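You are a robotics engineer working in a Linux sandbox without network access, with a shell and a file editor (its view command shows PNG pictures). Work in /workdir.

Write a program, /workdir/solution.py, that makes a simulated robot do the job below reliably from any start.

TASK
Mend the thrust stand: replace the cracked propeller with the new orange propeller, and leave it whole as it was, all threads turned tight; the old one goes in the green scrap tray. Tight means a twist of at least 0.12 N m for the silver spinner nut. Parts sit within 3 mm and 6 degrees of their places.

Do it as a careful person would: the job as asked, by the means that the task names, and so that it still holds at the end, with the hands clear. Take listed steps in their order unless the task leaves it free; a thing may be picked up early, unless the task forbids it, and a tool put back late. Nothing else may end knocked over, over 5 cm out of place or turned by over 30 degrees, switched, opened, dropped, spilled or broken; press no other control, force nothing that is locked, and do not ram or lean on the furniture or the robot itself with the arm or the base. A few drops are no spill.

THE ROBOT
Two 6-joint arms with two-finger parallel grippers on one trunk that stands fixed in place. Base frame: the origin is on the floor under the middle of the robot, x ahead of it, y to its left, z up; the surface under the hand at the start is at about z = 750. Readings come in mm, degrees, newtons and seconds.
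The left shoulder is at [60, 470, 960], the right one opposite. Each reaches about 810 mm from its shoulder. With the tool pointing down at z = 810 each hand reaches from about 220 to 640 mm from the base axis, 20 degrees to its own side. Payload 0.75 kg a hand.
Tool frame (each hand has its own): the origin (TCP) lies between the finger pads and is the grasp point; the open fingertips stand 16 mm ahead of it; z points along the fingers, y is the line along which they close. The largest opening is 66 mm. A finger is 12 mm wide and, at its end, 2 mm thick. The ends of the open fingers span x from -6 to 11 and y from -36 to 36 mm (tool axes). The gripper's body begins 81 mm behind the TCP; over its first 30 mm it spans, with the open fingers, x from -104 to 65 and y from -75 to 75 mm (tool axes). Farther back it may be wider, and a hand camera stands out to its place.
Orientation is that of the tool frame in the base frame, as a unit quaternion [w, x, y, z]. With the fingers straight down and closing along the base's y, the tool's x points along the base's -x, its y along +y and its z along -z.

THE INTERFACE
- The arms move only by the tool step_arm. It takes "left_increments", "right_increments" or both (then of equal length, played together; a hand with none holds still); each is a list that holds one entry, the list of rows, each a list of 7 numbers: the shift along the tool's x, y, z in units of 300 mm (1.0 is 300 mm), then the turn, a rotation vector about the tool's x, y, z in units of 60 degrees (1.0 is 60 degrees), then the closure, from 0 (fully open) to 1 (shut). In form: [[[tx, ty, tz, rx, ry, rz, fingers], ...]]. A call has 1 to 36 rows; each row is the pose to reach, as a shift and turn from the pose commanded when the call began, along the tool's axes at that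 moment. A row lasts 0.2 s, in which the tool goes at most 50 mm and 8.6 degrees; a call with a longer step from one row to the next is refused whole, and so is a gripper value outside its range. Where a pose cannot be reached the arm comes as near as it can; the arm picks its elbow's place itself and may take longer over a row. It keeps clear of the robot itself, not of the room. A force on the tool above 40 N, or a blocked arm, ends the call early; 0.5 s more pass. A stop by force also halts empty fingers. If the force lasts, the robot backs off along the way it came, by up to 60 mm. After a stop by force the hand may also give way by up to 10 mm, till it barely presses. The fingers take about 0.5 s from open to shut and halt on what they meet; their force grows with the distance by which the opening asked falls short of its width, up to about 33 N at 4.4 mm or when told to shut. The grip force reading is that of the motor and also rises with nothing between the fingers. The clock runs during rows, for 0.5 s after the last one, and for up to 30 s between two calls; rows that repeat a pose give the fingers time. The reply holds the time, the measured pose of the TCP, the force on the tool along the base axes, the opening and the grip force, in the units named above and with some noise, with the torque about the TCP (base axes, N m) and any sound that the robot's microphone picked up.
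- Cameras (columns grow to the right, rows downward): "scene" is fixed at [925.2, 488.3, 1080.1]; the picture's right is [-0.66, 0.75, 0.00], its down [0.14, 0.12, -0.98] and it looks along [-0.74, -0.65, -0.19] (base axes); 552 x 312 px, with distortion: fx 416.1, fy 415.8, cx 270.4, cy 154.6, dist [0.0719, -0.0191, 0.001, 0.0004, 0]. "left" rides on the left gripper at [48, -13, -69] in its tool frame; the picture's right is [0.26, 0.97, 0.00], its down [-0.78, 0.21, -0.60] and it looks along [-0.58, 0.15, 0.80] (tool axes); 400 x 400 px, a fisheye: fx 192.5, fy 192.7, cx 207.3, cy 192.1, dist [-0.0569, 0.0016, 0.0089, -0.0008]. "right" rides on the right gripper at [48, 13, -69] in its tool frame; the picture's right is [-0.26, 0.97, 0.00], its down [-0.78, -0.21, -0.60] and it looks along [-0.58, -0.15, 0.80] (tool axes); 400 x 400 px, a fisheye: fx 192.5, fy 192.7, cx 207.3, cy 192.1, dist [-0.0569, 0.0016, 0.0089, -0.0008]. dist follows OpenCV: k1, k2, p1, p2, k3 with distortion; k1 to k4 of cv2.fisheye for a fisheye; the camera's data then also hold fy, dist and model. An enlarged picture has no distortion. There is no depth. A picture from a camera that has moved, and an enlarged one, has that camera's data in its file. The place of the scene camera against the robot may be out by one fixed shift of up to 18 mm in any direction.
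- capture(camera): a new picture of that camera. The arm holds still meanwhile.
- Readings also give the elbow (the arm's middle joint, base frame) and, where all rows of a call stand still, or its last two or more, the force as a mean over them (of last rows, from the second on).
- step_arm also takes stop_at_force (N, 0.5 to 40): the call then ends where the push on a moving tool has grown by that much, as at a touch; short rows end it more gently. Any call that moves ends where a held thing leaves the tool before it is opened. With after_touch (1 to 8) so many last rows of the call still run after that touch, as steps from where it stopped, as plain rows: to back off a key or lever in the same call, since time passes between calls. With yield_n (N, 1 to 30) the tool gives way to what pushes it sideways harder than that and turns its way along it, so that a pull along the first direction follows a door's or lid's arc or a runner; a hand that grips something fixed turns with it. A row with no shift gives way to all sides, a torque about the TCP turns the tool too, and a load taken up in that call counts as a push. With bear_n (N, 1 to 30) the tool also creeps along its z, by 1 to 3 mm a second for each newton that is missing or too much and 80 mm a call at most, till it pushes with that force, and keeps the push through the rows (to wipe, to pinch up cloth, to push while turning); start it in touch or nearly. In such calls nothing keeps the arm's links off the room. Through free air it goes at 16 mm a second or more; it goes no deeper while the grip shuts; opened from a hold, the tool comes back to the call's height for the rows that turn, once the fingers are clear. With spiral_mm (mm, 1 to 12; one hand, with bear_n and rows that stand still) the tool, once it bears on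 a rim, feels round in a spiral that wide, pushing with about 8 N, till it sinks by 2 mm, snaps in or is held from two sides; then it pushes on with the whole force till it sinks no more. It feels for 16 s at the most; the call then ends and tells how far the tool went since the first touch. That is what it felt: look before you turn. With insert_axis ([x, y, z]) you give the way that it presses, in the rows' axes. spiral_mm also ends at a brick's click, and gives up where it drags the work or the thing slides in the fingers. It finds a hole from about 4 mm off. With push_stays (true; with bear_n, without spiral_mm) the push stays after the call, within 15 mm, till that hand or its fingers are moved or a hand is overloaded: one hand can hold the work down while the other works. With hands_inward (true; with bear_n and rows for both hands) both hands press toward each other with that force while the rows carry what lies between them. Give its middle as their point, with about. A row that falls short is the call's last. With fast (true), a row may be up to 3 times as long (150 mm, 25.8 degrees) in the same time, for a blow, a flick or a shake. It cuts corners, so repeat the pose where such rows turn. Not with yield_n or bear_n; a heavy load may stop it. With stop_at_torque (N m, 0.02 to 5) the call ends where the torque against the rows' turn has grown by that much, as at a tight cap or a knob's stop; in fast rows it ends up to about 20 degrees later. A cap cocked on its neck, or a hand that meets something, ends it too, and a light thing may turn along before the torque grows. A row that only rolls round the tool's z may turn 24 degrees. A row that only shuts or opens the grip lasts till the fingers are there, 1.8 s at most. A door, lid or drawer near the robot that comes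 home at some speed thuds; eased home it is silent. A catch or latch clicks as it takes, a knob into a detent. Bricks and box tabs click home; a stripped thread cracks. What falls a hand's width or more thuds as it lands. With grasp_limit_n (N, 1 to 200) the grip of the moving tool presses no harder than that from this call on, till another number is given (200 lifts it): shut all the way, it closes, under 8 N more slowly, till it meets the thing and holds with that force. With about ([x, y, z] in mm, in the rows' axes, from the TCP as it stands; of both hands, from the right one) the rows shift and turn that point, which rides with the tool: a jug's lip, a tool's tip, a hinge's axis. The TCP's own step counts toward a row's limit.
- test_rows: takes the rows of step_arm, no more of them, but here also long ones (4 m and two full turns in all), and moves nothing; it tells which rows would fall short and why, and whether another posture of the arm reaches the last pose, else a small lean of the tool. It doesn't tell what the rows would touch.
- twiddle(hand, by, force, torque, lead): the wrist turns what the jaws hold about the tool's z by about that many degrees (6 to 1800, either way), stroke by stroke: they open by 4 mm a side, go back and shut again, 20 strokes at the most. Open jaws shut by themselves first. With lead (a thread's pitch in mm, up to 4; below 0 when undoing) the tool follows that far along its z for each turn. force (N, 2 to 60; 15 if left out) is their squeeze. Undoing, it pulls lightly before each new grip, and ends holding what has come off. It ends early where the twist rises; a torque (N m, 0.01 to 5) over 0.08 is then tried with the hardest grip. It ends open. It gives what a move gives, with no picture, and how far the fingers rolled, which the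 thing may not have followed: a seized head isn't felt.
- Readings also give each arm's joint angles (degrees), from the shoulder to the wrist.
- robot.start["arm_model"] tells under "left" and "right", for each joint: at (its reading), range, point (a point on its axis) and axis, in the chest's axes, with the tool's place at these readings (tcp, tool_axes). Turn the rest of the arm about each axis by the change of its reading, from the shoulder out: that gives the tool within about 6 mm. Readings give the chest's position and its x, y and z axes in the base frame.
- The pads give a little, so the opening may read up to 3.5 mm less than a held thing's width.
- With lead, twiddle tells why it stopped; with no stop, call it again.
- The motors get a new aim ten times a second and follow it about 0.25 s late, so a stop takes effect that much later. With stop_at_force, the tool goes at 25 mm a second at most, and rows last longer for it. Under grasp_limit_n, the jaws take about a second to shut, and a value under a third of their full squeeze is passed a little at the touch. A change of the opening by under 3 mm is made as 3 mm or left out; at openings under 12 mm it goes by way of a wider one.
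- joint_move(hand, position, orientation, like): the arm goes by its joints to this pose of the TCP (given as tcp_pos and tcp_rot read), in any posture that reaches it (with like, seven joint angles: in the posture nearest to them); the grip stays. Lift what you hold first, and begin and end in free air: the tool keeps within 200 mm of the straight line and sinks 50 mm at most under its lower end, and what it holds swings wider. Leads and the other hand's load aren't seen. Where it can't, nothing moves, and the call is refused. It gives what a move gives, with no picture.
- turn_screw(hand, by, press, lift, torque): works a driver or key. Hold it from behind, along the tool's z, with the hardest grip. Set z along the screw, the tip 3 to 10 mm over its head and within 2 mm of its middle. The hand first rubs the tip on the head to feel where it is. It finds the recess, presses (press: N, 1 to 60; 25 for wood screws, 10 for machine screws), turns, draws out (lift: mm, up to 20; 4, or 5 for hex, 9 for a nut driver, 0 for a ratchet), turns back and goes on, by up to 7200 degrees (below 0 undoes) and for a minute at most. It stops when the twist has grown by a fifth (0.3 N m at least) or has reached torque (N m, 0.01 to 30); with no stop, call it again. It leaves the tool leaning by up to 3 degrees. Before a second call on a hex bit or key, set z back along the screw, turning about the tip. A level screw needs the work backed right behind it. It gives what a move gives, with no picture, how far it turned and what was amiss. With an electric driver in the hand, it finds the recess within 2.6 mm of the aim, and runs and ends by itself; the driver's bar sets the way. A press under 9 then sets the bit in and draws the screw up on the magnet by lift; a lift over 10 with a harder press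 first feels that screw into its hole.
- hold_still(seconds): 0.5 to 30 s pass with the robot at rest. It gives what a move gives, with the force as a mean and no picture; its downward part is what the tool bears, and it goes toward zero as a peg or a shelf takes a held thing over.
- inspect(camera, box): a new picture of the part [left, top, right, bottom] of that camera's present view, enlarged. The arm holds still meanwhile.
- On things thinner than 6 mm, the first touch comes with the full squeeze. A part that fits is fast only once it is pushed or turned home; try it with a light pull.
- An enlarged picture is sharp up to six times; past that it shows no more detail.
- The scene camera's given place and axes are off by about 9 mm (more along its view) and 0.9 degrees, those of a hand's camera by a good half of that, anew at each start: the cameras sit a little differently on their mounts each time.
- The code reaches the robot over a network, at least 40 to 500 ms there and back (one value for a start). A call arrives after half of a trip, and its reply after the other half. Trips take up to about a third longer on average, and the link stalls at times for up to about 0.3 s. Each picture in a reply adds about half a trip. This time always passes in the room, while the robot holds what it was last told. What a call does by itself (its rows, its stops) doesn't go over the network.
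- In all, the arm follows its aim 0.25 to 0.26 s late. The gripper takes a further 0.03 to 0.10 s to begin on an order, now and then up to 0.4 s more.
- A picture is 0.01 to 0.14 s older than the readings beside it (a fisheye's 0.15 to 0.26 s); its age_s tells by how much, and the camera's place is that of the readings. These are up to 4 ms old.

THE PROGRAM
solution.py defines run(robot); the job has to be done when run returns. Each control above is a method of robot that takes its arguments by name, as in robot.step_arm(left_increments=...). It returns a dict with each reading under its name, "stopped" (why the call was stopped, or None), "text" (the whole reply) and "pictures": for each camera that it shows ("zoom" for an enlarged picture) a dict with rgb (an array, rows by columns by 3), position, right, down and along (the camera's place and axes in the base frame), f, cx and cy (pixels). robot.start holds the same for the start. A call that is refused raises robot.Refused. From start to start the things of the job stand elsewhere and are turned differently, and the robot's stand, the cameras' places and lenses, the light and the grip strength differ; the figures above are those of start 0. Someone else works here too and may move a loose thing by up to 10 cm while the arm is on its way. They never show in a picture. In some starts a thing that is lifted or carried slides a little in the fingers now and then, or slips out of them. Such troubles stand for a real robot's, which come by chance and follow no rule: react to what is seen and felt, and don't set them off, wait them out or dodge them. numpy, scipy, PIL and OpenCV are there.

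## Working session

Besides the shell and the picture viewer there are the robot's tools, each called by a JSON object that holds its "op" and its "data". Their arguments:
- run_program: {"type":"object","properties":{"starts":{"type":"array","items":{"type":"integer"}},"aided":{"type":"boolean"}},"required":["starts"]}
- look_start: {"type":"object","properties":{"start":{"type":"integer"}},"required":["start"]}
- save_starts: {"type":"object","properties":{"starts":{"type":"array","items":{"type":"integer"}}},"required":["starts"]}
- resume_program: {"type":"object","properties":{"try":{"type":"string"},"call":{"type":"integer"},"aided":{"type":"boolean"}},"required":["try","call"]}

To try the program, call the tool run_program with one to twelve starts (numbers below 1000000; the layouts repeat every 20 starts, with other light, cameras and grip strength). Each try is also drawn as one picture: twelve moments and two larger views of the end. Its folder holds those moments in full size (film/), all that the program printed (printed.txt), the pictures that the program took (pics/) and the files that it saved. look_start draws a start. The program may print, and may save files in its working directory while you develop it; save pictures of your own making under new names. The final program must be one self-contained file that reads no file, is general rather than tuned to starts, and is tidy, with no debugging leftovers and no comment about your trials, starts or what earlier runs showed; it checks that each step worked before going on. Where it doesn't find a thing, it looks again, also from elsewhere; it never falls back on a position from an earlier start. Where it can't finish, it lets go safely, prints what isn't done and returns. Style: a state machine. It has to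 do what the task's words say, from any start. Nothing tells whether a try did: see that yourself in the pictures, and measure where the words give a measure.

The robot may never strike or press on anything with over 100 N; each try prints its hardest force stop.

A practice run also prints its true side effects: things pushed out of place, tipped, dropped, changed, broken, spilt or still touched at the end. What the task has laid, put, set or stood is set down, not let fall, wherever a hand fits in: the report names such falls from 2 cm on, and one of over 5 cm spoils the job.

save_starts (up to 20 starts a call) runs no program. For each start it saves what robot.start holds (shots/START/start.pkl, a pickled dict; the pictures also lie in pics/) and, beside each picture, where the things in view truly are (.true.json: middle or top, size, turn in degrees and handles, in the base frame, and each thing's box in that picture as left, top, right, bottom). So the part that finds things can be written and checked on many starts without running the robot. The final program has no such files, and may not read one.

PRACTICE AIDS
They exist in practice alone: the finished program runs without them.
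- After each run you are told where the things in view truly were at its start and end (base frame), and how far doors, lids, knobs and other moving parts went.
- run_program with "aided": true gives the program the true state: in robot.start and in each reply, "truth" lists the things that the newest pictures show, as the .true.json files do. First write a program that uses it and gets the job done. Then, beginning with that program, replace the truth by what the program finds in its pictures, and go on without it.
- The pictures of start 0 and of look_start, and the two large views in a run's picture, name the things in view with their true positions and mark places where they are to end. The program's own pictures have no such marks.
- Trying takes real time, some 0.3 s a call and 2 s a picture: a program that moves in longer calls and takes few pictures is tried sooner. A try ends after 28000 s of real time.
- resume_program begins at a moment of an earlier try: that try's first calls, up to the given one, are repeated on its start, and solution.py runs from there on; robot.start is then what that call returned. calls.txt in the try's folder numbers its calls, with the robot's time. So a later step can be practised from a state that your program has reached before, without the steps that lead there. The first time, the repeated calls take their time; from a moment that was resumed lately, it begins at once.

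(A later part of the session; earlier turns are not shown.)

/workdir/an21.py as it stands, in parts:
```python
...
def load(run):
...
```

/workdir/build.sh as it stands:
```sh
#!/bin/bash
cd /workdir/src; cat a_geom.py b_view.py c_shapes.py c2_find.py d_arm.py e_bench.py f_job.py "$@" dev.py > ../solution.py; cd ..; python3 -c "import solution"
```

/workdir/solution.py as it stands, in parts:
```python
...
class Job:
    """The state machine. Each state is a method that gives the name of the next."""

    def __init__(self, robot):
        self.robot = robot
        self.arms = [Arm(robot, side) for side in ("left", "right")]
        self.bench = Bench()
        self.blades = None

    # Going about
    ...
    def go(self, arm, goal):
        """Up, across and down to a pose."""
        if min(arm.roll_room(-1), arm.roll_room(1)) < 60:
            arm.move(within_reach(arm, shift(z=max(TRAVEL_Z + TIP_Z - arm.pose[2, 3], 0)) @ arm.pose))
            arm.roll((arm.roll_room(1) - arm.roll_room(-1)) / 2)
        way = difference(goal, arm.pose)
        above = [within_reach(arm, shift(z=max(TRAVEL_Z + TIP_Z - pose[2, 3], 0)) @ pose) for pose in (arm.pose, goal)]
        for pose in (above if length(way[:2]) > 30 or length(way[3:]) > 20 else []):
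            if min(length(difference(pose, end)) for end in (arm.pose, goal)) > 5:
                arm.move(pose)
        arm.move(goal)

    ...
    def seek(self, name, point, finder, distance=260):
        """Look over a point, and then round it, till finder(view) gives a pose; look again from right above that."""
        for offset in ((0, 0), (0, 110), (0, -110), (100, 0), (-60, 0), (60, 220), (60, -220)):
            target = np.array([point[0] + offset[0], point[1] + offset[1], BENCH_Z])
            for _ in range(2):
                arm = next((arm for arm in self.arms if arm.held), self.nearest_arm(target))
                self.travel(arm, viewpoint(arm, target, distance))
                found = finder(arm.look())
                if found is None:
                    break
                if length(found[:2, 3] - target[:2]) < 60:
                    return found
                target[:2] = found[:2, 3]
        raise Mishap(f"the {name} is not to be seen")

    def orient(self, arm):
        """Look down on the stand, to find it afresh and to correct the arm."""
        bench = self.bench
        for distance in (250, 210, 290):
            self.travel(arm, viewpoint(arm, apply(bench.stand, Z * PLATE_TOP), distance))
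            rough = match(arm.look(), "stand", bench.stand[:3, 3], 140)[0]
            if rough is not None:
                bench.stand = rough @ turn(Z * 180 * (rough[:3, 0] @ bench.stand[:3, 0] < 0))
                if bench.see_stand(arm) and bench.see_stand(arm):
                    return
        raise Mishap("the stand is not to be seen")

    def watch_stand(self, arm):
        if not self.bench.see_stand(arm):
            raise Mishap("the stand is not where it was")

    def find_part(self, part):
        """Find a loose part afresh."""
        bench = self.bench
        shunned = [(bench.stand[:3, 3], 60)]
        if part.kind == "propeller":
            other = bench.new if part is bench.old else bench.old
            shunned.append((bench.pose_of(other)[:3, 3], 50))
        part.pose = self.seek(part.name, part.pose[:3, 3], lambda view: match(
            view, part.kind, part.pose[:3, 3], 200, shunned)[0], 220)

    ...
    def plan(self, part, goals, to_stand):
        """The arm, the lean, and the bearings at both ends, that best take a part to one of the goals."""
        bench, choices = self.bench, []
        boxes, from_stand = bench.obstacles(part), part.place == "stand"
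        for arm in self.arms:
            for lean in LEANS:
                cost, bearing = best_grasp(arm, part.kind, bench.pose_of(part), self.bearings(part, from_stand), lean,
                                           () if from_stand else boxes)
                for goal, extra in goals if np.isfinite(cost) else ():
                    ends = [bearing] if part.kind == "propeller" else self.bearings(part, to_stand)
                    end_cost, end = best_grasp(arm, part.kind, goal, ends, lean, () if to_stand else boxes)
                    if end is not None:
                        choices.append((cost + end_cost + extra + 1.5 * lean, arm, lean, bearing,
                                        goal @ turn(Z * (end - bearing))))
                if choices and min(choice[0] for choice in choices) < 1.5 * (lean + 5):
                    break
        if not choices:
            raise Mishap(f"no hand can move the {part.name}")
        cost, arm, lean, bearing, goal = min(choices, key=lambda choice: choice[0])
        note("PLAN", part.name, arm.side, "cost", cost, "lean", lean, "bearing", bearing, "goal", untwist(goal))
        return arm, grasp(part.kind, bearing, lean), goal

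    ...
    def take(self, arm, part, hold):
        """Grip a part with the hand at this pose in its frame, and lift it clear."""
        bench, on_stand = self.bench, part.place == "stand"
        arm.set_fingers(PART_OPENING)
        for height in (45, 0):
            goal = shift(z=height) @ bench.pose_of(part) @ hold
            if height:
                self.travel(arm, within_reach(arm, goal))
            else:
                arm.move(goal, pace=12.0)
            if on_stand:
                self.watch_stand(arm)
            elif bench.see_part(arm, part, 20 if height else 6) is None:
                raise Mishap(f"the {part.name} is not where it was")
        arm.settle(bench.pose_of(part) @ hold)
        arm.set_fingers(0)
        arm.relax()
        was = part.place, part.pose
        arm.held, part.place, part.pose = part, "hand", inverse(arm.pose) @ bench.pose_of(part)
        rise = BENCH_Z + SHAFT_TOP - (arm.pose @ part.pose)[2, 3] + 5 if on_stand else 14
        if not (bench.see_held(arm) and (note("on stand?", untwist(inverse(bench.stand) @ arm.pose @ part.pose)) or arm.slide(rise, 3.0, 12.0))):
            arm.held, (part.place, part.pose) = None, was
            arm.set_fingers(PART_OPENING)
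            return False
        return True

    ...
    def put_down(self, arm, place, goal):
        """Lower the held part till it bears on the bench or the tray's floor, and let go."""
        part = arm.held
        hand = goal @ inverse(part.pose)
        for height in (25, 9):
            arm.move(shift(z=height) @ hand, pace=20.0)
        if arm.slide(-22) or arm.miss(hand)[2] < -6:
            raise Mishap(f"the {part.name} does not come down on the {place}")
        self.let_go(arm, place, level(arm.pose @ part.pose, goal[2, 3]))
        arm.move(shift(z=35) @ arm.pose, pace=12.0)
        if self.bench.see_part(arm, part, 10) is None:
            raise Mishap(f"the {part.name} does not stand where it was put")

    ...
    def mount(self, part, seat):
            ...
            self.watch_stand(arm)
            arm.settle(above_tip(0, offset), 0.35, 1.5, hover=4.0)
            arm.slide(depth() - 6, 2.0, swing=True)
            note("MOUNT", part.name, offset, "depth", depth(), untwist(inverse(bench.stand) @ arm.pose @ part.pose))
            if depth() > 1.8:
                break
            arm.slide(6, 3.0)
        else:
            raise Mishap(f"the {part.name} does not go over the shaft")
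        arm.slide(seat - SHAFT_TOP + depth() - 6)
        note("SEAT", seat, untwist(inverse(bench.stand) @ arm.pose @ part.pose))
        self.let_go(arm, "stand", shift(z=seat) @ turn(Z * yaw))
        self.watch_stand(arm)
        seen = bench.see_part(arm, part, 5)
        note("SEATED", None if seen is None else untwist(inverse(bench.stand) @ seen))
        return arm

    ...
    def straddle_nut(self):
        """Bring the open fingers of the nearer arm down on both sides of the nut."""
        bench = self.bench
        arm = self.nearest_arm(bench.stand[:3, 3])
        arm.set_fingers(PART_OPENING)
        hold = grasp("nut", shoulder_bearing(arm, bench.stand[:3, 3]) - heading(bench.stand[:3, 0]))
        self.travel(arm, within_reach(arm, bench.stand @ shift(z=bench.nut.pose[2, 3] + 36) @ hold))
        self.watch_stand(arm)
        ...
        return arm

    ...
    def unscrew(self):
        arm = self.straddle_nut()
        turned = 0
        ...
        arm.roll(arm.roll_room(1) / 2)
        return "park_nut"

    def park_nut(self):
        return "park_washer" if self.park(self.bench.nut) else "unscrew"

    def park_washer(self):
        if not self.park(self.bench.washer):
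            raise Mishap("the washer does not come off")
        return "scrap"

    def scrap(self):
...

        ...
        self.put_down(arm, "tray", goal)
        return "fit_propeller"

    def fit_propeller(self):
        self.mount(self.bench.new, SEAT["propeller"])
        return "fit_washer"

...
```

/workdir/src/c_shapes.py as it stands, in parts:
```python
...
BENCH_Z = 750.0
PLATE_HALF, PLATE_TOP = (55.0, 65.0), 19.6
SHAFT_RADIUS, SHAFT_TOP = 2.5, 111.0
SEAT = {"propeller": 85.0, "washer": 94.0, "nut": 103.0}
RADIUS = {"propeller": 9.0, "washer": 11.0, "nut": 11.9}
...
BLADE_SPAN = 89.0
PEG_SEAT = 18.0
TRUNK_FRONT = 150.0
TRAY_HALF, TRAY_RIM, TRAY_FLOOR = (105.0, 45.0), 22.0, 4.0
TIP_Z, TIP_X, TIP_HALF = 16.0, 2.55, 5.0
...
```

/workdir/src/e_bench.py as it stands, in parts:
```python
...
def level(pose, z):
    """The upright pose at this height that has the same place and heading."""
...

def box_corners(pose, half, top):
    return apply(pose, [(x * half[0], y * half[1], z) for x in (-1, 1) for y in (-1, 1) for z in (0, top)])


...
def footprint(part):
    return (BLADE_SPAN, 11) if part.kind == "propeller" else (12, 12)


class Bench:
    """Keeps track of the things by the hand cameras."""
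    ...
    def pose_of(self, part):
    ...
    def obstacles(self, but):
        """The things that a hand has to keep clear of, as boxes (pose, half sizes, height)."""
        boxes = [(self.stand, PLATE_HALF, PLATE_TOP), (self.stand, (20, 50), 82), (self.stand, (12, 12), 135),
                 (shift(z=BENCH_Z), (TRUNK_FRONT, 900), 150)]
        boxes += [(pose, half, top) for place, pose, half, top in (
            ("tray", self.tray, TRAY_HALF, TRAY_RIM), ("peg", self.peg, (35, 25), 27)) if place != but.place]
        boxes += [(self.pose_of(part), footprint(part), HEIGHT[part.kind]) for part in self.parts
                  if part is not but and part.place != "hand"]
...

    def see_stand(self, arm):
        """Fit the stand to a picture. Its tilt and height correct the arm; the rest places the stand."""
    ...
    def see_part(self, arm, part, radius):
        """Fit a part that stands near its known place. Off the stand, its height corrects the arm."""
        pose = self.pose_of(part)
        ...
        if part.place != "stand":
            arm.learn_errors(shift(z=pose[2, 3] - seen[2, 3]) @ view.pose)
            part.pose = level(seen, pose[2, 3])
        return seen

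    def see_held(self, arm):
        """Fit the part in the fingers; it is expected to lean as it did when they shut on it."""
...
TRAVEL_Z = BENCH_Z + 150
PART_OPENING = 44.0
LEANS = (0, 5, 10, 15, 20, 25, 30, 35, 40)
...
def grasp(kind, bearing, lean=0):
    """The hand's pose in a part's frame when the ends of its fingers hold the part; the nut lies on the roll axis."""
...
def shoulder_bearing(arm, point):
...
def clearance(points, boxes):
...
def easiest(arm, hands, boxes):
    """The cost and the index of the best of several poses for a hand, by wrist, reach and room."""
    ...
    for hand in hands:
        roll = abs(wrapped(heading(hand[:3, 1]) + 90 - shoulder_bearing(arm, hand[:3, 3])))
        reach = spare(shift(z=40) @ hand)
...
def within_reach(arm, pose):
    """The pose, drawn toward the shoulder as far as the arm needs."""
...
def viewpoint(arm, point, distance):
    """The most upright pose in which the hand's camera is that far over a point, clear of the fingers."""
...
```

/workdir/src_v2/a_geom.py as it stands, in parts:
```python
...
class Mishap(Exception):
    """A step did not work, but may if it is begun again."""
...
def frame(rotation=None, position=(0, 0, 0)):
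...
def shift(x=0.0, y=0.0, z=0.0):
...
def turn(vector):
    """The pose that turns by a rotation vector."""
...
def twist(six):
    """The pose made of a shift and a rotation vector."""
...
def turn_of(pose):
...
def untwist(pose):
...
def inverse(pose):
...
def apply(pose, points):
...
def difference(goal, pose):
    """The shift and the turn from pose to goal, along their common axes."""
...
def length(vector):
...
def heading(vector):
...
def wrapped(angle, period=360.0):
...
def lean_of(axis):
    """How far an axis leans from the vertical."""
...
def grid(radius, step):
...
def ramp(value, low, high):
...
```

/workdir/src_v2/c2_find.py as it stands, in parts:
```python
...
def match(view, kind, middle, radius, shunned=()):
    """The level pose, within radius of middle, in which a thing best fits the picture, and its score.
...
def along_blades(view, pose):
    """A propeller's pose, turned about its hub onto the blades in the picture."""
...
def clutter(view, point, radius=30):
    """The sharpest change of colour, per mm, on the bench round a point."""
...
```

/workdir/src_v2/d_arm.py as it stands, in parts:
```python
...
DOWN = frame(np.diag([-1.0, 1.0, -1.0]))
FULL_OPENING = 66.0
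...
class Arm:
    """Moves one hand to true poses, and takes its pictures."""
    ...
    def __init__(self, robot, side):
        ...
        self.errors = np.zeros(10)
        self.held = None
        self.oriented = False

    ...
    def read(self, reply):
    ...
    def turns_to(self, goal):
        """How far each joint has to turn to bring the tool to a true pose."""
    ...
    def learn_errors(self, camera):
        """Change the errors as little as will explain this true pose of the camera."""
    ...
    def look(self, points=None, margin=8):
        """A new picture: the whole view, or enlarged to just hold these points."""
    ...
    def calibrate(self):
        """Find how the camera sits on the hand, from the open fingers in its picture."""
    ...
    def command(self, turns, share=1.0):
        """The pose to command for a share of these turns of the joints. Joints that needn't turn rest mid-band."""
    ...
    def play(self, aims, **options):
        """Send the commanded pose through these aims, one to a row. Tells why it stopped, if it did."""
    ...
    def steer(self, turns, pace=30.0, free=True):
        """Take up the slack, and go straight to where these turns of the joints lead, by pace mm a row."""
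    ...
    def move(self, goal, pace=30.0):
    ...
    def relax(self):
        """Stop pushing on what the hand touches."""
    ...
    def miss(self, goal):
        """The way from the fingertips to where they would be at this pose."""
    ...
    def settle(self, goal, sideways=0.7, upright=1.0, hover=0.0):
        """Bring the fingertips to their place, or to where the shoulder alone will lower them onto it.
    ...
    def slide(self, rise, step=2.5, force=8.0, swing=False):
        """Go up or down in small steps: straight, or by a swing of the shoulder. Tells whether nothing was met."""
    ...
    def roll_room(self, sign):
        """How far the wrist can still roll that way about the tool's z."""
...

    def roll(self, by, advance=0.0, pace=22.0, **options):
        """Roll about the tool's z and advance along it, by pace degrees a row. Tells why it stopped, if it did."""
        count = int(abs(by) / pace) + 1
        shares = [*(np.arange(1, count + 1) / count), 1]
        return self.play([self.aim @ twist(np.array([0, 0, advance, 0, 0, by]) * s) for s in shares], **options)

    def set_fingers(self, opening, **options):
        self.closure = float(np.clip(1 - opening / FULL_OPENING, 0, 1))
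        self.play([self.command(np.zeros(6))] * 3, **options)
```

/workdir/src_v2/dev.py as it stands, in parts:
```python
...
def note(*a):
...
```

```bash
cd /workdir && python3 - <<'EOF'
p='src/e_bench.py'; s=open(p).read()
s=s.replace('wrapped(heading(hand[:3, 1]) + 90 - shoulder_bearing','wrapped(heading(hand[:3, 0]) - shoulder_bearing')
s=s.replace('''                 (shift(z=BENCH_Z), (TRUNK_FRONT, 900), 150)]
        boxes += [(pose, half, top) for place, pose, half, top in (
            ("tray", self.tray, TRAY_HALF, TRAY_RIM), ("peg", self.peg, (35, 25), 27)) if place != but.place]
''','''                 (self.peg, (35, 25), PEG_SEAT - 3), (shift(z=BENCH_Z), (TRUNK_FRONT, 900), 150)]
        for side in (-1, 1):
            boxes += [(self.tray @ shift(x=side * TRAY_HALF[0]), (3, TRAY_HALF[1]), TRAY_RIM),
                      (self.tray @ shift(y=side * TRAY_HALF[1]), (TRAY_HALF[0], 3), TRAY_RIM)]
''')
s=s.replace('''        """Fit a part that stands near its known place. Off the stand, its height corrects the arm."""''',
'''        """Fit a part that stands near its known place. Off the stand, a small miss in height corrects the arm."""''')
s=s.replace('''            arm.learn_errors(shift(z=pose[2, 3] - seen[2, 3]) @ view.pose)
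            part.pose = level(seen, pose[2, 3])
''','''            z = pose[2, 3] if abs(seen[2, 3] - pose[2, 3]) < 9 else seen[2, 3]
            arm.learn_errors(shift(z=z - seen[2, 3]) @ view.pose)
            part.pose = level(seen, z)
''')
open(p,'w').write(s)
p='src/d_arm.py'; s=open(p).read()
s=s.replace("        self.held = None\n","        self.held = self.gripped = None\n")
s=s.replace('''    def roll(self, by, advance=0.0, pace=22.0, **options):
        """Roll about the tool's z and advance along it, by pace degrees a row. Tells why it stopped, if it did."""
        count = int(abs(by) / pace) + 1
        shares = [*(np.arange(1, count + 1) / count), 1]
        return self.play([self.aim @ twist(np.array([0, 0, advance, 0, 0, by]) * s) for s in shares], **options)

    def set_fingers(self, opening, **options):
        self.closure = float(np.clip(1 - opening / FULL_OPENING, 0, 1))
        self.play([self.command(np.zeros(6))] * 3, **options)''','''    def roll(self, by, pace=22.0, **options):
        """Roll about the tool's z, by pace degrees a row. Tells how far it went."""
        count, room = int(abs(by) / pace) + 1, self.roll_room(1)
        self.play([self.aim @ turn(Z * by * k / count) for k in (*range(1, count + 1), count)], **options)
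        return room - self.roll_room(1)

    def set_fingers(self, opening):
        self.closure = float(np.clip(1 - opening / FULL_OPENING, 0, 1))
        self.play([self.command(np.zeros(6))] * 3)

    def grips(self, kind):
        """Whether the fingers are shut on something as wide as this kind of part."""
        return self.closure == 1 and abs(self.opening - 2 * RADIUS[kind] + 1.5) < 4
''')
open(p,'w').write(s)
EOF
cat > src/f_job.py <<'EOF'


# ---------------------------------------------------------------- the job

PITCH, THREAD_LENGTH = 0.8, 5.0
TWIST_WANTED, TWIST_ENOUGH = 0.27, 0.16
ALL_ROUND = range(0, 360, 15)
ALONG_BLADES = (0, 180)
MISHAPS_ALLOWED = 14


def bearings(part):
    return ALONG_BLADES if part.kind == "propeller" else ALL_ROUND


def turned_all_ways(pose, part):
    return [pose @ turn(Z * yaw) for yaw in bearings(part)]


class Job:
    """The state machine. Each state is a method that gives the name of the next."""

    def __init__(self, robot):
        self.arms = [Arm(robot, side) for side in ("left", "right")]
        self.bench = Bench()
        self.blades = None
        self.interrupted = None
        self.tight = False

    # Going about

    def rise(self, arm):
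        if arm.pose[2, 3] < TRAVEL_Z + TIP_Z - 5:
            arm.move(raised(arm, arm.pose))

    def go(self, arm, goal):
        """Up, across and down to a pose."""
        if min(arm.roll_room(-1), arm.roll_room(1)) < 60:
            self.rise(arm)
            arm.roll((arm.roll_room(1) - arm.roll_room(-1)) / 2)
        way = difference(goal, arm.pose)
        if length(way[:2]) > 30 or length(way[3:]) > 20:
            self.rise(arm)
            if goal[2, 3] < TRAVEL_Z + TIP_Z - 5:
                arm.move(raised(arm, goal))
        arm.move(goal)

    def rest(self, arm):
        self.go(arm, shift(300, 380 * arm.outward, TRAVEL_Z + 70) @ DOWN)

    def travel(self, arm, goal):
        """Go to a pose, or as near as the arm reaches, with the other arm out of the way."""
        other = self.arms[arm is self.arms[0]]
        if other.pose[1, 3] * other.outward < 330:
            self.rest(other)
        self.go(arm, within_reach(arm, goal))

    def nearest_arm(self, point):
        return min(self.arms, key=lambda arm: length(arm.chain.shoulder - point))

    # Looking

    def seek(self, name, point, finder, distance=260):
        """Look over a point, and then round it, till finder(view) gives a pose; look again from right above that."""
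        for offset in ((0, 0), (0, 110), (0, -110), (100, 0), (-60, 0), (60, 220), (60, -220)):
            target = np.array([point[0] + offset[0], point[1] + offset[1], BENCH_Z])
            for _ in range(2):
                arm = next((arm for arm in self.arms if arm.held), self.nearest_arm(target))
                self.travel(arm, viewpoint(arm, target, distance))
                found = finder(arm.look())
                if found is None:
                    break
                if length(found[:2, 3] - target[:2]) < 60:
                    return found
                target[:2] = found[:2, 3]
        raise Mishap(f"the {name} is not to be seen")

    def orient(self, arm):
        """Look down on the stand, to find it afresh and to correct the arm."""
        bench = self.bench
        for distance in (250, 210, 290):
            self.travel(arm, viewpoint(arm, apply(bench.stand, Z * PLATE_TOP), distance))
            rough = match(arm.look(), "stand", bench.stand[:3, 3], 140)[0]
            if rough is not None:
                bench.stand = rough @ turn(Z * 180 * (rough[:3, 0] @ bench.stand[:3, 0] < 0))
                if bench.see_stand(arm) and bench.see_stand(arm):
                    return
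        raise Mishap("the stand is not to be seen")

    def watch_stand(self, arm):
        if not self.bench.see_stand(arm):
            raise Mishap("the stand is not where it was")

    def find_tray(self, near):
        self.bench.tray = self.seek("tray", near, lambda view: match(view, "tray", level_point(near), 400)[0])

    def find_part(self, part):
        """Find a loose part afresh."""
        bench, near = self.bench, part.pose[:3, 3]
        shunned = [(bench.stand[:3, 3], 60)]
        if part.kind == "propeller":
            shunned.append((bench.pose_of(bench.new if part is bench.old else bench.old)[:3, 3], 50))
        part.pose = self.seek(part.name, near, lambda view: match(view, part.kind, near, 200, shunned)[0], 220)
        if part.place == "peg":
            bench.peg = level(part.pose, BENCH_Z)

    def check_held(self, arm):
        if not self.bench.see_held(arm):
            raise Mishap(f"the {arm.held.name} is not seen in the fingers")

    def seen_on_shaft(self, arm, part):
        """A part's pose in the stand's frame as the hand's camera sees it, if it is on the shaft."""
        self.watch_stand(arm)
        seen = self.bench.see_part(arm, part, 5)
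        if seen is not None:
            seen = inverse(self.bench.stand) @ seen
            note("ON SHAFT", part.name, untwist(seen))
            return seen if length(seen[:2, 3]) < 2.5 else None

    # Choosing

    def plan(self, part, goals):
        """The arm, and its hand's pose in a part's frame, that best take the part to one of the goals."""
        pose, boxes, choices = self.bench.pose_of(part), self.bench.obstacles(part), []
        for lean in LEANS:
            holds = [grasp(part.kind, bearing, lean) for bearing in bearings(part)]
            for arm in self.arms:
                cost, index = easiest(arm, [pose @ hold for hold in holds], boxes)
                if np.isfinite(cost):
                    cost += easiest(arm, [goal @ holds[index] for goal in goals], boxes)[0]
                    choices.append((cost + 1.5 * lean, arm, holds[index]))
        cost, arm, hold = min(choices, key=lambda choice: choice[0], default=(np.inf, None, None))
        if not np.isfinite(cost):
            raise Mishap(f"no hand can move the {part.name}")
        note("PLAN", part.name, arm.side, "cost", cost, "lean", lean_of(-hold[:3, 2]), "bearing", heading(hold[:3, 0]))
        return arm, hold

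    def best_goal(self, arm, goals):
        """The goal to which an arm best brings the part that it holds."""
        part = arm.held
        return goals[easiest(arm, [goal @ inverse(part.pose) for goal in goals], self.bench.obstacles(part))[1]]

    def free_spots(self, part):
        """The poses in which a part can stand on the bench beside the stand."""
        boxes, spine = self.bench.obstacles(part), np.linspace(-X, X, 7) * (footprint(part)[0] - 12)
        spots = [self.bench.stand @ shift(x, y) for x in (-105, 105, 130) for y in range(-125, 126, 25)]
        poses = [pose for spot in spots for pose in turned_all_ways(spot @ turn(Z * 90), part)
                 if clearance(apply(pose, spine), boxes) > 44]
        if not poses:
            raise Mishap(f"there is no room for the {part.name}")
        return poses

    # Handling a part

    def take(self, part, goals):
        """Grip a part so that it can be brought to one of the goals, and lift it. Gives the arm, if it came up."""
        bench, on_stand = self.bench, part.place == "stand"
        if not on_stand:
            self.find_part(part)
        arm, hold = self.plan(part, goals)
        arm.set_fingers(PART_OPENING)
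        self.travel(arm, shift(z=45) @ bench.pose_of(part) @ hold)
        for radius in (20, 6):
            if on_stand:
                self.watch_stand(arm)
            elif bench.see_part(arm, part, radius) is None:
                raise Mishap(f"the {part.name} is not where it was")
            arm.move(bench.pose_of(part) @ hold, pace=12.0)
        arm.settle(bench.pose_of(part) @ hold)
        arm.set_fingers(0)
        if not arm.grips(part.kind):
            raise Mishap(f"the fingers missed the {part.name}")
        was = part.place, part.pose
        arm.gripped = inverse(arm.pose) @ bench.pose_of(part)
        arm.held, part.place, part.pose = part, "hand", arm.gripped
        self.check_held(arm)
        note("TAKEN", part.name, (self.watch_stand(arm), self.on_stand(arm))[1][:3, 3] if on_stand else "")
        if arm.slide(SHAFT_TOP + 6 - self.on_stand(arm)[2, 3] if on_stand else 15, 3.0, 12.0):
            return arm
        self.let_go(arm, *was)

    def on_stand(self, arm):
        """The held part's pose in the stand's frame."""
        return inverse(self.bench.stand) @ arm.pose @ arm.held.pose

    def let_go(self, arm, place, pose):
        part = arm.held
        arm.set_fingers(arm.opening + 16)
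        arm.held, part.place, part.pose = None, place, pose

    def put_down(self, arm, place, goal):
        """Lower the held part till it bears on the bench or the tray's floor, and let go."""
        part = arm.held
        arm.move(shift(z=35) @ goal @ inverse(part.pose), pace=20.0)
        self.check_held(arm)
        hand = goal @ inverse(part.pose)
        arm.move(shift(z=10) @ hand, pace=10.0)
        if arm.slide(-22) or arm.miss(hand)[2] < -7:
            raise Mishap(f"the {part.name} does not come down on the {place}")
        self.let_go(arm, place, level(arm.pose @ part.pose, goal[2, 3]))
        arm.move(shift(z=35) @ arm.pose, pace=12.0)
        if self.bench.see_part(arm, part, 10) is None:
            raise Mishap(f"the {part.name} does not stand where it was put")

    def park(self, arm):
        """Stand the held part on a spot of the bench that is seen to be free."""
        part = arm.held
        for _ in range(6):
            goal = self.best_goal(arm, self.free_spots(part))
            self.travel(arm, shift(z=110) @ goal @ inverse(part.pose))
            busy = clutter(arm.look(box_corners(goal, (30, 30), 0), 2), goal[:3, 3])
            note("clutter", busy, goal[:3, 3] - self.bench.stand[:3, 3])
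            if busy < 9:
                return self.put_down(arm, "bench", goal)
            self.bench.cluttered.append(goal[:3, 3])
        raise Mishap(f"there is no room for the {part.name}")

    def set_aside(self, part):
        """Take a part off the stand and park it. Tells whether it came off."""
        arm = self.take(part, self.free_spots(part)) if part.place == "stand" else None
        if arm:
            self.park(arm)
        return part.place != "stand"

    def feel_for_shaft(self, arm, yaw):
        """Lower the held part onto the shaft's tip, at the likeliest place not yet ruled out, till it goes over it."""
        bench, part = self.bench, arm.held

        def over_tip(gap, offset=(0, 0)):
            return bench.stand @ shift(*offset, SHAFT_TOP + gap) @ turn(Z * yaw) @ inverse(part.pose)

        offsets = grid(2.4, 0.3)
        odds = np.exp(-length(offsets) ** 2)
        hits = np.exp(-length(offsets[:, None] - offsets) ** 2 / 2)
        self.travel(arm, over_tip(38))
        self.watch_stand(arm)
        self.check_held(arm)
        for _ in range(14):
            offset = offsets[np.argmax(hits @ odds)]
            arm.move(over_tip(5, offset), pace=10.0)
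            self.watch_stand(arm)
            self.check_held(arm)
            arm.settle(over_tip(0, offset), 0.4, 1.5, hover=3.5)
            arm.slide(SHAFT_TOP - 6 - self.on_stand(arm)[2, 3], 2.0, 7.0, swing=True)
            reached = self.on_stand(arm)[:3, 3]
            note("PECK", part.name, offset, "reached", reached, turn_of(self.on_stand(arm)))
            if reached[2] < SHAFT_TOP - 1.6 and length(reached[:2]) < 2.5:
                return
            odds *= 0.1 + ramp(length(offsets - reached[:2]), 0.6, 1.4)
            arm.slide(SHAFT_TOP + 5 - reached[2], 3.0)
        raise Mishap(f"the {part.name} does not go over the shaft")

    def mount(self, part, seat):
        """Put a part over the shaft, lower it to a height on the stand, and see that it sits there."""
        bench = self.bench
        if part.place == "stand":
            arm = self.nearest_arm(bench.stand[:3, 3])
            self.travel(arm, shift(z=40) @ bench.pose_of(part) @ self.plan(part, [bench.pose_of(part)])[1])
        else:
            goals = turned_all_ways(bench.stand @ level(self.blades, seat), part)
            arm = self.take(part, goals)
            if arm is None:
                raise Mishap(f"the {part.name} can't be lifted")
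            pose = inverse(bench.stand) @ self.best_goal(arm, goals)
            self.feel_for_shaft(arm, heading(pose[:3, 0]))
            arm.slide(seat - 6 - self.on_stand(arm)[2, 3], force=7.0)
            note("SEAT", seat, untwist(self.on_stand(arm)))
            self.let_go(arm, "stand", pose)
        seen = self.seen_on_shaft(arm, part)
        if seen is None:
            raise Mishap(f"the {part.name} is not seen on the shaft")
        askew = abs(wrapped(heading(seen[:3, 0]) - heading(self.blades[:3, 0]), 180)) * (part.kind == "propeller")
        if abs(seen[2, 3] - seat) > 3 or askew > 4:
            part.pose = level(seen, max(seen[2, 3], seat))
            self.set_aside(part)
            raise Mishap(f"the {part.name} did not sit right")

    # Turning the nut

    def straddle_nut(self):
        """Bring the open fingers of the nearer arm down on both sides of the nut."""
        bench, nut = self.bench, self.bench.nut
        arm = self.nearest_arm(bench.stand[:3, 3])
        arm.set_fingers(PART_OPENING)
        hold = grasp("nut", shoulder_bearing(arm, bench.stand[:3, 3]) - heading(bench.pose_of(nut)[:3, 0]))
        self.travel(arm, shift(z=36) @ bench.pose_of(nut) @ hold)
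        self.watch_stand(arm)
        arm.move(bench.pose_of(nut) @ hold, pace=12.0)
        return arm

    def grip_nut(self, arm, sign):
        """Open the fingers, wind the wrist back for a stroke this way, and shut them on the nut's middle."""
        arm.set_fingers(PART_OPENING)
        arm.roll(-sign * arm.roll_room(-sign))
        self.watch_stand(arm)
        pose = self.bench.pose_of(self.bench.nut)
        arm.settle(pose @ grasp("nut", heading((inverse(pose) @ arm.pose)[:3, 0])))
        arm.set_fingers(0)
        if not arm.grips("nut"):
            raise Mishap("the fingers missed the nut")

    def turn_nut(self, arm, by, **options):
        """Turn the gripped nut, and keep count of its height. Tells how far it turned."""
        nut, turned = self.bench.nut, arm.roll(by, **options)
        nut.pose = shift(z=np.clip(nut.pose[2, 3] - turned / 360 * PITCH, SEAT["nut"], SEAT["nut"] + THREAD_LENGTH))
        note("TURN", by, turned, "torque", arm.torque, arm.force, arm.opening, nut.pose[2, 3])
        if not arm.grips("nut"):
            raise Mishap("the fingers slid off the nut")
        return turned

    def wrist_friction(self, arm):
        """The torque that is read while the empty hand rolls the way that tightens."""
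        readings = []
        for _ in range(6):
            arm.roll(2)
            readings.append(arm.torque)
        return np.mean(readings[2:])

    def pull_tight(self, arm, friction):
        """Turn on in small steps till the nut takes the twist wanted. Gives the twist that it took last."""
        twists = [0.0, 0.0]
        while np.mean(twists[-2:]) < TWIST_WANTED and len(twists) < 22 and np.sum(np.greater(twists, TWIST_ENOUGH)) < 12:
            self.turn_nut(arm, 2)
            twists.append(friction - arm.torque)
        note("TWISTS", friction, np.array(twists))
        return np.mean(twists[-2:])

    # The states

    def survey(self):
        bench, middle = self.bench, np.array([400, 0, BENCH_Z])
        for arm in self.arms:
            arm.set_fingers(FULL_OPENING)
            if not arm.calibrate():
                self.travel(arm, viewpoint(arm, middle + Y * 150 * arm.outward, 200))
                if not arm.calibrate():
                    raise Mishap(f"the {arm.side} camera does not make out its fingers")

        def stand_in(view):
            choices, shunned = [(None, 0)], []
            for _ in range(2):
                blades = match(view, "propeller", middle + Z * SEAT["propeller"], 300, shunned)[0]
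                if blades is not None:
                    choices.append(match(view, "stand", level_point(blades[:3, 3]), 25))
                    shunned.append((blades[:3, 3], 70))
            return max(choices, key=lambda choice: choice[1] * (choice[0] is not None))[0]

        bench.stand = self.seek("stand", middle, stand_in, 330)
        arm = self.nearest_arm(bench.stand[:3, 3])
        blades = self.seek(bench.old.name, bench.stand[:3, 3], lambda view: match(
            view, "propeller", apply(bench.stand, Z * SEAT["propeller"]), 30)[0])
        bench.old.pose = shift(z=SEAT["propeller"]) @ turn(Z * (heading(blades[:3, 0]) - heading(bench.stand[:3, 0])))
        self.orient(arm)
        bench.old.pose = self.blades = inverse(bench.stand) @ along_blades(arm.look(), bench.pose_of(bench.old))
        note("BLADES", untwist(self.blades))
        self.orient(self.arms[arm is self.arms[0]])
        middle = bench.stand[:3, 3]
        self.find_tray(middle)
        bench.new.pose = self.seek(bench.new.name, middle, lambda view: match(
            view, "propeller", middle + Z * PEG_SEAT, 400, [(middle, 100)])[0])
        bench.peg = level(bench.new.pose, BENCH_Z)
        return "unscrew"

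    def unscrew(self):
        arm = self.straddle_nut()
        left = 360 * ((SEAT["nut"] + THREAD_LENGTH - self.bench.nut.pose[2, 3]) / PITCH + 0.5)
        while left > 5:
            self.grip_nut(arm, -1)
            left += self.turn_nut(arm, -min(left, arm.roll_room(-1)))
        arm.set_fingers(PART_OPENING)
        return "park_nut"

    def park_nut(self):
        if self.set_aside(self.bench.nut):
            return "park_washer"
        raise Mishap("the nut does not come off", "unscrew")

    def park_washer(self):
        if self.set_aside(self.bench.washer):
            return "scrap"
        raise Mishap("the washer does not come off")

    def scrap(self):
        bench, part = self.bench, self.bench.old

        def goals():
            return turned_all_ways(bench.tray @ shift(z=TRAY_FLOOR), part)

        self.find_tray(bench.tray[:3, 3])
        if part.place != "stand":
            self.find_part(part)
        if not lies_in_tray(bench.tray, bench.pose_of(part)):
            arm = self.take(part, goals())
            if arm is None:
                raise Mishap("the cracked propeller can't be lifted")
            self.travel(arm, shift(z=110) @ self.best_goal(arm, goals()) @ inverse(part.pose) @ shift(y=70 * arm.outward))
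            tray = match(arm.look(), "tray", bench.tray[:3, 3], 130)[0]
            if tray is None or length(difference(tray, bench.tray)[:2]) > 40:
                raise Mishap("the tray is not where it was")
            bench.tray = tray
            goal = self.best_goal(arm, goals())
            self.travel(arm, shift(z=110) @ goal @ inverse(part.pose))
            self.put_down(arm, "tray", goal)
            self.find_tray(bench.tray[:3, 3])
            note("IN TRAY", untwist(inverse(bench.tray) @ part.pose))
            if not lies_in_tray(bench.tray, part.pose):
                raise Mishap("the cracked propeller does not lie in the tray")
        part.place = "tray"
        return "fit_propeller"

    def fit_propeller(self):
        self.mount(self.bench.new, SEAT["propeller"])
        return "fit_washer"

    def fit_washer(self):
        self.mount(self.bench.washer, SEAT["washer"])
        return "fit_nut"

    def fit_nut(self):
        self.mount(self.bench.nut, SEAT["nut"] + THREAD_LENGTH)
        return "tighten"

    def tighten(self):
        nut, arm = self.bench.nut, self.straddle_nut()
        friction, turned = self.wrist_friction(arm), 0
        while turned < 360 * (THREAD_LENGTH / PITCH + 2.5):
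            self.grip_nut(arm, 1)
            if nut.pose[2, 3] > SEAT["nut"] + THREAD_LENGTH - PITCH:
                arm.steer(arm.turns_to(shift(z=-2.5) @ arm.pose), free=False)
            stroke = arm.roll_room(1) - 42
            went = self.turn_nut(arm, stroke, pace=9.0, stop_at_torque=0.1)
            turned += went
            if (went < stroke - 5 or friction - arm.torque > 0.1) and self.pull_tight(arm, friction) > TWIST_ENOUGH:
                break
        else:
            arm.set_fingers(PART_OPENING)
            raise Mishap("the nut does not get tight", "fit_nut" if self.set_aside(nut) else "tighten")
        arm.relax()
        arm.set_fingers(PART_OPENING)
        seen = self.seen_on_shaft(arm, nut)
        if seen is None or seen[2, 3] > SEAT["nut"] + 2.5:
            raise Mishap("the nut binds above its seat")
        self.tight = True
        return "clear"

    def clear(self):
        for arm in self.arms:
            self.rest(arm)
        return None

    def recover(self):
        """Free the hands, find the stand afresh, and go back to the state that failed."""
        bench = self.bench
        for arm in self.arms:
            arm.relax()
            part = arm.held
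            if part:
                pose = self.on_stand(arm)
                if length(pose[:2, 3]) < 4 and pose[2, 3] < SHAFT_TOP - 1.6:
                    self.let_go(arm, "stand", level(pose, SEAT[part.kind] + THREAD_LENGTH * (part is bench.nut)))
                elif not arm.grips(part.kind):
                    self.let_go(arm, "bench", level(arm.pose @ part.pose, BENCH_Z))
            if not arm.held and arm.opening < PART_OPENING - 12:
                arm.set_fingers(PART_OPENING)
            self.rise(arm)
        if self.interrupted != "survey":
            for arm in sorted(self.arms, key=lambda arm: arm.held is None):
                if arm.held:
                    self.park(arm)
                self.orient(arm)
        return self.interrupted


def run(robot):
    job = Job(robot)
    state, mishaps = "survey", 0
    while state:
        note("=====", state)
        try:
            state = getattr(job, state)()
        except (Mishap, robot.Refused) as mishap:
            print(f"{state}: {mishap.args[0]}")
            note("MISHAP", state, mishap.args[0])
            mishaps += 1
            if state != "recover":
                job.interrupted = mishap.args[1] if isinstance(mishap, Mishap) and mishap.args[1:] else state
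            state = "recover" if mishaps < 4 else None
EOF
cat >> src/e_bench.py <<'EOF'


def raised(arm, pose):
    """The pose, lifted till the fingers pass over all that is on the stand."""
    return within_reach(arm, shift(z=TRAVEL_Z + TIP_Z - pose[2, 3]) @ pose)
EOF
python3 - <<'EOF'
p='/workdir/src/e_bench.py'; s=open(p).read()
s=s.replace('''def box_corners(''','''def level_point(point):
    """The point on the bench under this one."""
    return np.array([point[0], point[1], BENCH_Z])


def lies_in_tray(tray, propeller):
    tips = apply(inverse(tray) @ propeller, [-BLADE_SPAN * X, BLADE_SPAN * X])
    return (np.abs(tips[:, :2]) < np.add(TRAY_HALF, (2, -4))).all() and tips[:, 2].max() < TRAY_FLOOR + 10


def box_corners(''',1)
open(p,'w').write(s)
EOF
./build.sh
cat > v.sh <<'EOF'
#!/bin/bash
# brief view of a run's notes
grep -v "    #\|settle\|slide\|T#\|^see_stand\|^match\|^fit_part" runs/$1/notes.txt | cut -c1-${2:-140}
EOF
chmod +x v.sh
```

```text
(no output)
```

{"op": "run_program", "data": {"starts": [7], "aided": true}}

```text
start 7: the program ran to its end; ended at 575 s after 415 calls; force stops 0; side effects: charger is still touched; picture: runs/019_start7/film.png
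truly, at the start (base frame, mm): new orange propeller middle [327.0, 176.0, 772.0], turned 24.0 degrees; blue thrust washer middle [325.0, 30.0, 848.0], turned -90.0 degrees; silver spinner nut middle [325.0, 30.0, 867.0], turned -90.0 degrees; cracked propeller middle [325.0, 30.0, 839.0], turned -90.0 degrees; green scrap tray top [346.0, -190.0, 754.0], turned -89.0 degrees; propeller peg middle [327.0, 176.0, 763.0], turned -66.0 degrees; thrust stand middle [325.0, 30.0, 806.0], turned -90.0 degrees; green scrap tray middle [346.0, -190.0, 761.0], turned -89.0 degrees; red propeller nut middle [586.0, -179.0, 947.0], turned -90.0 degrees; motor bell middle [586.0, -179.0, 925.0], turned to 0.0 degrees (shut 0.0, open 360.0); roll stick middle [295.0, 402.0, 816.0], turned to -0.0 degrees (shut -25.0, open 25.0); long-nose pliers middle [595.0, -205.0, 759.0], turned -85.0 degrees; pliers handle middle [612.0, -189.0, 759.0], turned to -0.0 degrees (shut 0.0, open 35.0); transmitter power button middle [295.0, 450.0, 792.0], slid to -0.0 (shut 0.0, open 2.0); radio transmitter middle [317.0, 450.0, 771.0], turned -90.0 degrees; blue spudger middle [652.0, -143.0, 757.0], turned -106.0 degrees
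truly, at the end (base frame, mm): new orange propeller middle [325.0, 30.0, 839.0], turned -90.0 degrees; blue thrust washer middle [325.0, 30.0, 848.0], turned -78.0 degrees; silver spinner nut middle [393.0, -56.0, 761.0], turned -153.0 degrees; cracked propeller middle [350.0, -186.0, 758.0], turned 179.0 degrees; green scrap tray top [346.0, -190.0, 754.0], turned -89.0 degrees; charger's stop button middle [753.0, 410.0, 790.0], slid to -0.0 (shut 0.0, open 2.0); charger's store button middle [753.0, 450.0, 790.0], slid to -0.0 (shut 0.0, open 2.0); battery charger middle [781.0, 448.0, 770.0], turned -89.0 degrees; black charge lead middle [695.0, 342.0, 755.0]; red charge lead middle [688.0, 343.0, 754.0]; charger's charge button middle [753.0, 490.0, 790.0], slid to -0.0 (shut 0.0, open 2.0); charger's amber plug middle [710.0, 270.0, 762.0], turned 180.0 degrees; yellow battery pack middle [795.0, 212.0, 761.0], turned -180.0 degrees; blue battery pack middle [710.0, 207.0, 762.0], turned 180.0 degrees; red battery pack middle [865.0, 224.0, 760.0], turned -180.0 degrees; scale pan middle [574.0, 520.0, 778.0], slid to 0.1 (shut -1.0, open 4.0)
truly, parts that move: motor bell turns from 0 (shut) to 360 (open) degrees: 0 at the start, 0 to 0 on the way, 0 at the end; roll stick turns from -25 (shut) to 25 (open) degrees: -0 at the start, -0 to -0 on the way, -0 at the end; pliers handle turns from 0 (shut) to 35 (open) degrees: -0 at the start, -0 to -0 on the way, -0 at the end; transmitter power button slides from 0 (shut) to 2 (open) mm: -0 at the start, -0 to -0 on the way, -0 at the end; throttle stick turns from -25 (shut) to 25 (open) degrees: -25 at the start, -25 to -25 on the way, -25 at the end; arming switch turns from -25 (shut) to 25 (open) degrees: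 -25 at the start, -25 to -25 on the way, -25 at the end; tare button slides from 0 (shut) to 2 (open) mm: -0 at the start, -0 to -0 on the way, -0 at the end; motor bell turns from 0 (shut) to 360 (open) degrees: 0 at the start, 0 to 0 on the way, 0 at the end
park_nut: the left arm was stopped: stopped in row 8 (left hand): the held thing left the tool; the commanded pose is now the measured one
fit_nut: the spinner nut is not where it was
fit_nut: the spinner nut is not where it was
fit_nut: the spinner nut is not where it was
```

```bash
cd /workdir && ./v.sh 019_start7 | sed -n '/park_nut/,$p'; grep -n "nut:" runs/019_start7/notes.txt | sed -n 1,200p | tail -22 | cut -c1-120
```

```text
===== park_nut
PLAN spinner nut left cost 33.98 lean 0.00 bearing 90.00
held [-0.51  0.12 18.28] slid [-0.17  0.06  0.57  0.9   0.26 -0.  ]
TAKEN spinner nut [ -0.3    0.25 108.78]
!#125 stopped in row 8 (left hand): the held thing left the tool; the commanded pose is now the measured one ['heard: thud', 'stopped in row
MISHAP park_nut the left arm was stopped: stopped in row 8 (left hand): the held thing left the tool; the commanded pose is now the measured
===== recover
===== park_nut
===== park_washer
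PLAN thrust washer left cost 34.74 lean 0.00 bearing 90.00
held [ 2.81  0.18 16.72] slid [-0.   -0.21  0.52  0.19 -0.13  0.  ]
TAKEN thrust washer [ 0.16 -0.41 94.87]
clutter 0.05 [131.05  18.73   0.  ]
held [ 2.76  0.2  16.81] slid [ 0.01 -0.26  0.43 -0.04 -0.12  0.  ]
===== scrap
PLAN cracked propeller right cost 82.39 lean 5.00 bearing 180.00
held [ 3.7   0.01 17.93] slid [-0.48  0.34  0.74 -0.05  0.58  0.79]
TAKEN cracked propeller [-0.35 -0.87 86.2 ]
held [ 3.66  0.02 17.91] slid [-0.45  0.35  0.77  0.07  0.07  1.06]
IN TRAY [ 5.32  2.79  4.    0.    0.   -0.21]
===== fit_propeller
PLAN new propeller left cost 90.11 lean 0.00 bearing 180.00
held [ 3.43  0.15 17.86] slid [ 0.01 -1.    0.51 -0.38  0.03 -0.02]
TAKEN new propeller 
held [ 3.54  0.17 17.67] slid [-0.1  -0.98  0.7  -0.45  0.22  0.12]
held [ 3.55  0.12 17.74] slid [-0.11 -1.02  0.63 -0.44  0.25 -0.03]
PECK new propeller [0. 0.] reached [ -0.02   0.44 104.94] [ -0.65   0.91 -90.18]
SEAT 85.00 [  0.01   0.48  86.32  -0.58   0.76 -90.51]
ON SHAFT new propeller [ -0.05   0.45  85.73   0.33   0.4  -91.73]
===== fit_washer
PLAN thrust washer left cost 37.80 lean 0.00 bearing -120.00
held [ 2.46  0.17 17.85] slid [ 0.89  0.55  3.08 -0.29  0.28  0.  ]
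TAKEN thrust washer 
held [ 2.49  0.21 17.82] slid [ 0.84  0.55  3.11 -0.45  0.54  0.  ]
held [ 2.51  0.2  17.79] slid [ 0.84  0.53  3.14 -0.48  0.54  0.  ]
PECK thrust washer [0. 0.] reached [  0.65  -0.1  103.28] [  -0.44    1.33 -150.7 ]
SEAT 94.00 [   0.02   -0.87   94.38   -0.37    1.   -150.78]
ON SHAFT thrust washer [  -0.02    0.07   94.22    0.06    0.25 -150.41]
===== fit_nut
PLAN spinner nut left cost 71.12 lean 25.00 bearing -120.00
MISHAP fit_nut the spinner nut is not where it was
===== recover
===== fit_nut
PLAN spinner nut left cost 41.18 lean 5.00 bearing -105.00
MISHAP fit_nut the spinner nut is not where it was
===== recover
===== fit_nut
PLAN spinner nut left cost 93.07 lean 35.00 bearing -105.00
MISHAP fit_nut the spinner nut is not where it was
1:    T#0 new:(327, 176, 772, 24, 0) washer:(325, 30, 848, -90, 0) nut:(325, 30, 867, -90, 0) old:(325, 30, 839, -90, 0)
55:    T#53 nut:(325, 30, 868, -140, 0)
61:    T#59 nut:(325, 30, 869, -172, 0)
67:    T#65 nut:(325, 30, 869, 159, 0)
74:    T#72 nut:(325, 30, 870, 130, 0)
83:    T#81 nut:(325, 30, 871, 96, 0)
91:    T#89 nut:(325, 30, 872, 67, 0)
105:    T#102 nut:(325, 30, 872, 68, 0)
106:    T#103 nut:(325, 30, 873, 39, 2)
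108:    T#104 nut:(325, 30, 872, 40, 0)
114:    T#109 nut:(325, 30, 872, 39, 1)
115:    T#110 nut:(325, 30, 873, 163, 1)
117:    T#111 nut:(325, 30, 872, 162, 0)
131:    T#121 nut:(325, 30, 875, 162, 0)
133:    T#122 nut:(325, 30, 878, 161, 0)
135:    T#123 nut:(325, 30, 880, 161, 0)
137:    T#124 nut:(325, 31, 910, 161, 0)
138:    T#125 nut:(393, -56, 761, -153, 90)
```

View /workdir/runs/019_start7/film.png

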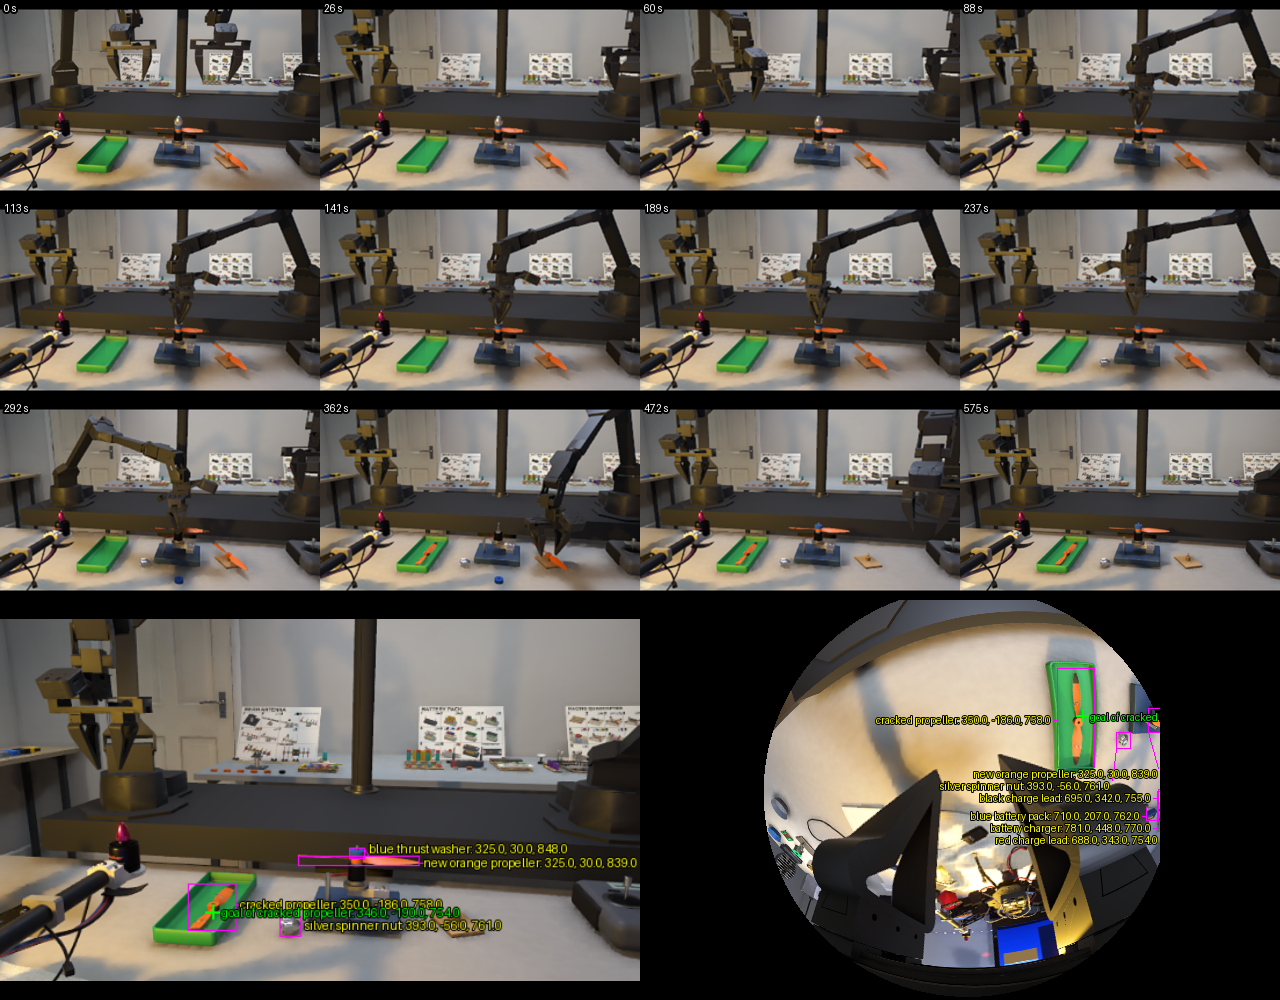

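```bash
cd /workdir && python3 - <<'EOF'
p='src/f_job.py'; s=open(p).read()
s=s.replace("match(view, part.kind, near, 200, shunned)[0], 220)","match(view, part.kind, near, 120, shunned)[0], 220)")
s=s.replace("mishaps < 4","mishaps < 3")
open(p,'w').write(s)
EOF
./build.sh; python3 - <<'EOF'
import pickle
st=pickle.load(open('/workdir/shots/0/start.pkl','rb'))
print(st['arm_model']['left']['range'], st['arm_model']['left']['at'])
EOF
```

```text
[[-175.0, 175.0], [-104.0, 70.0], [0.0, 0.0], [2.0, 178.0], [-175.0, 175.0], [-105.0, 126.0], [-175.0, 175.0]] [40.19, 6.12, 0.0, 85.92, -0.04, 89.19, 39.96]
```

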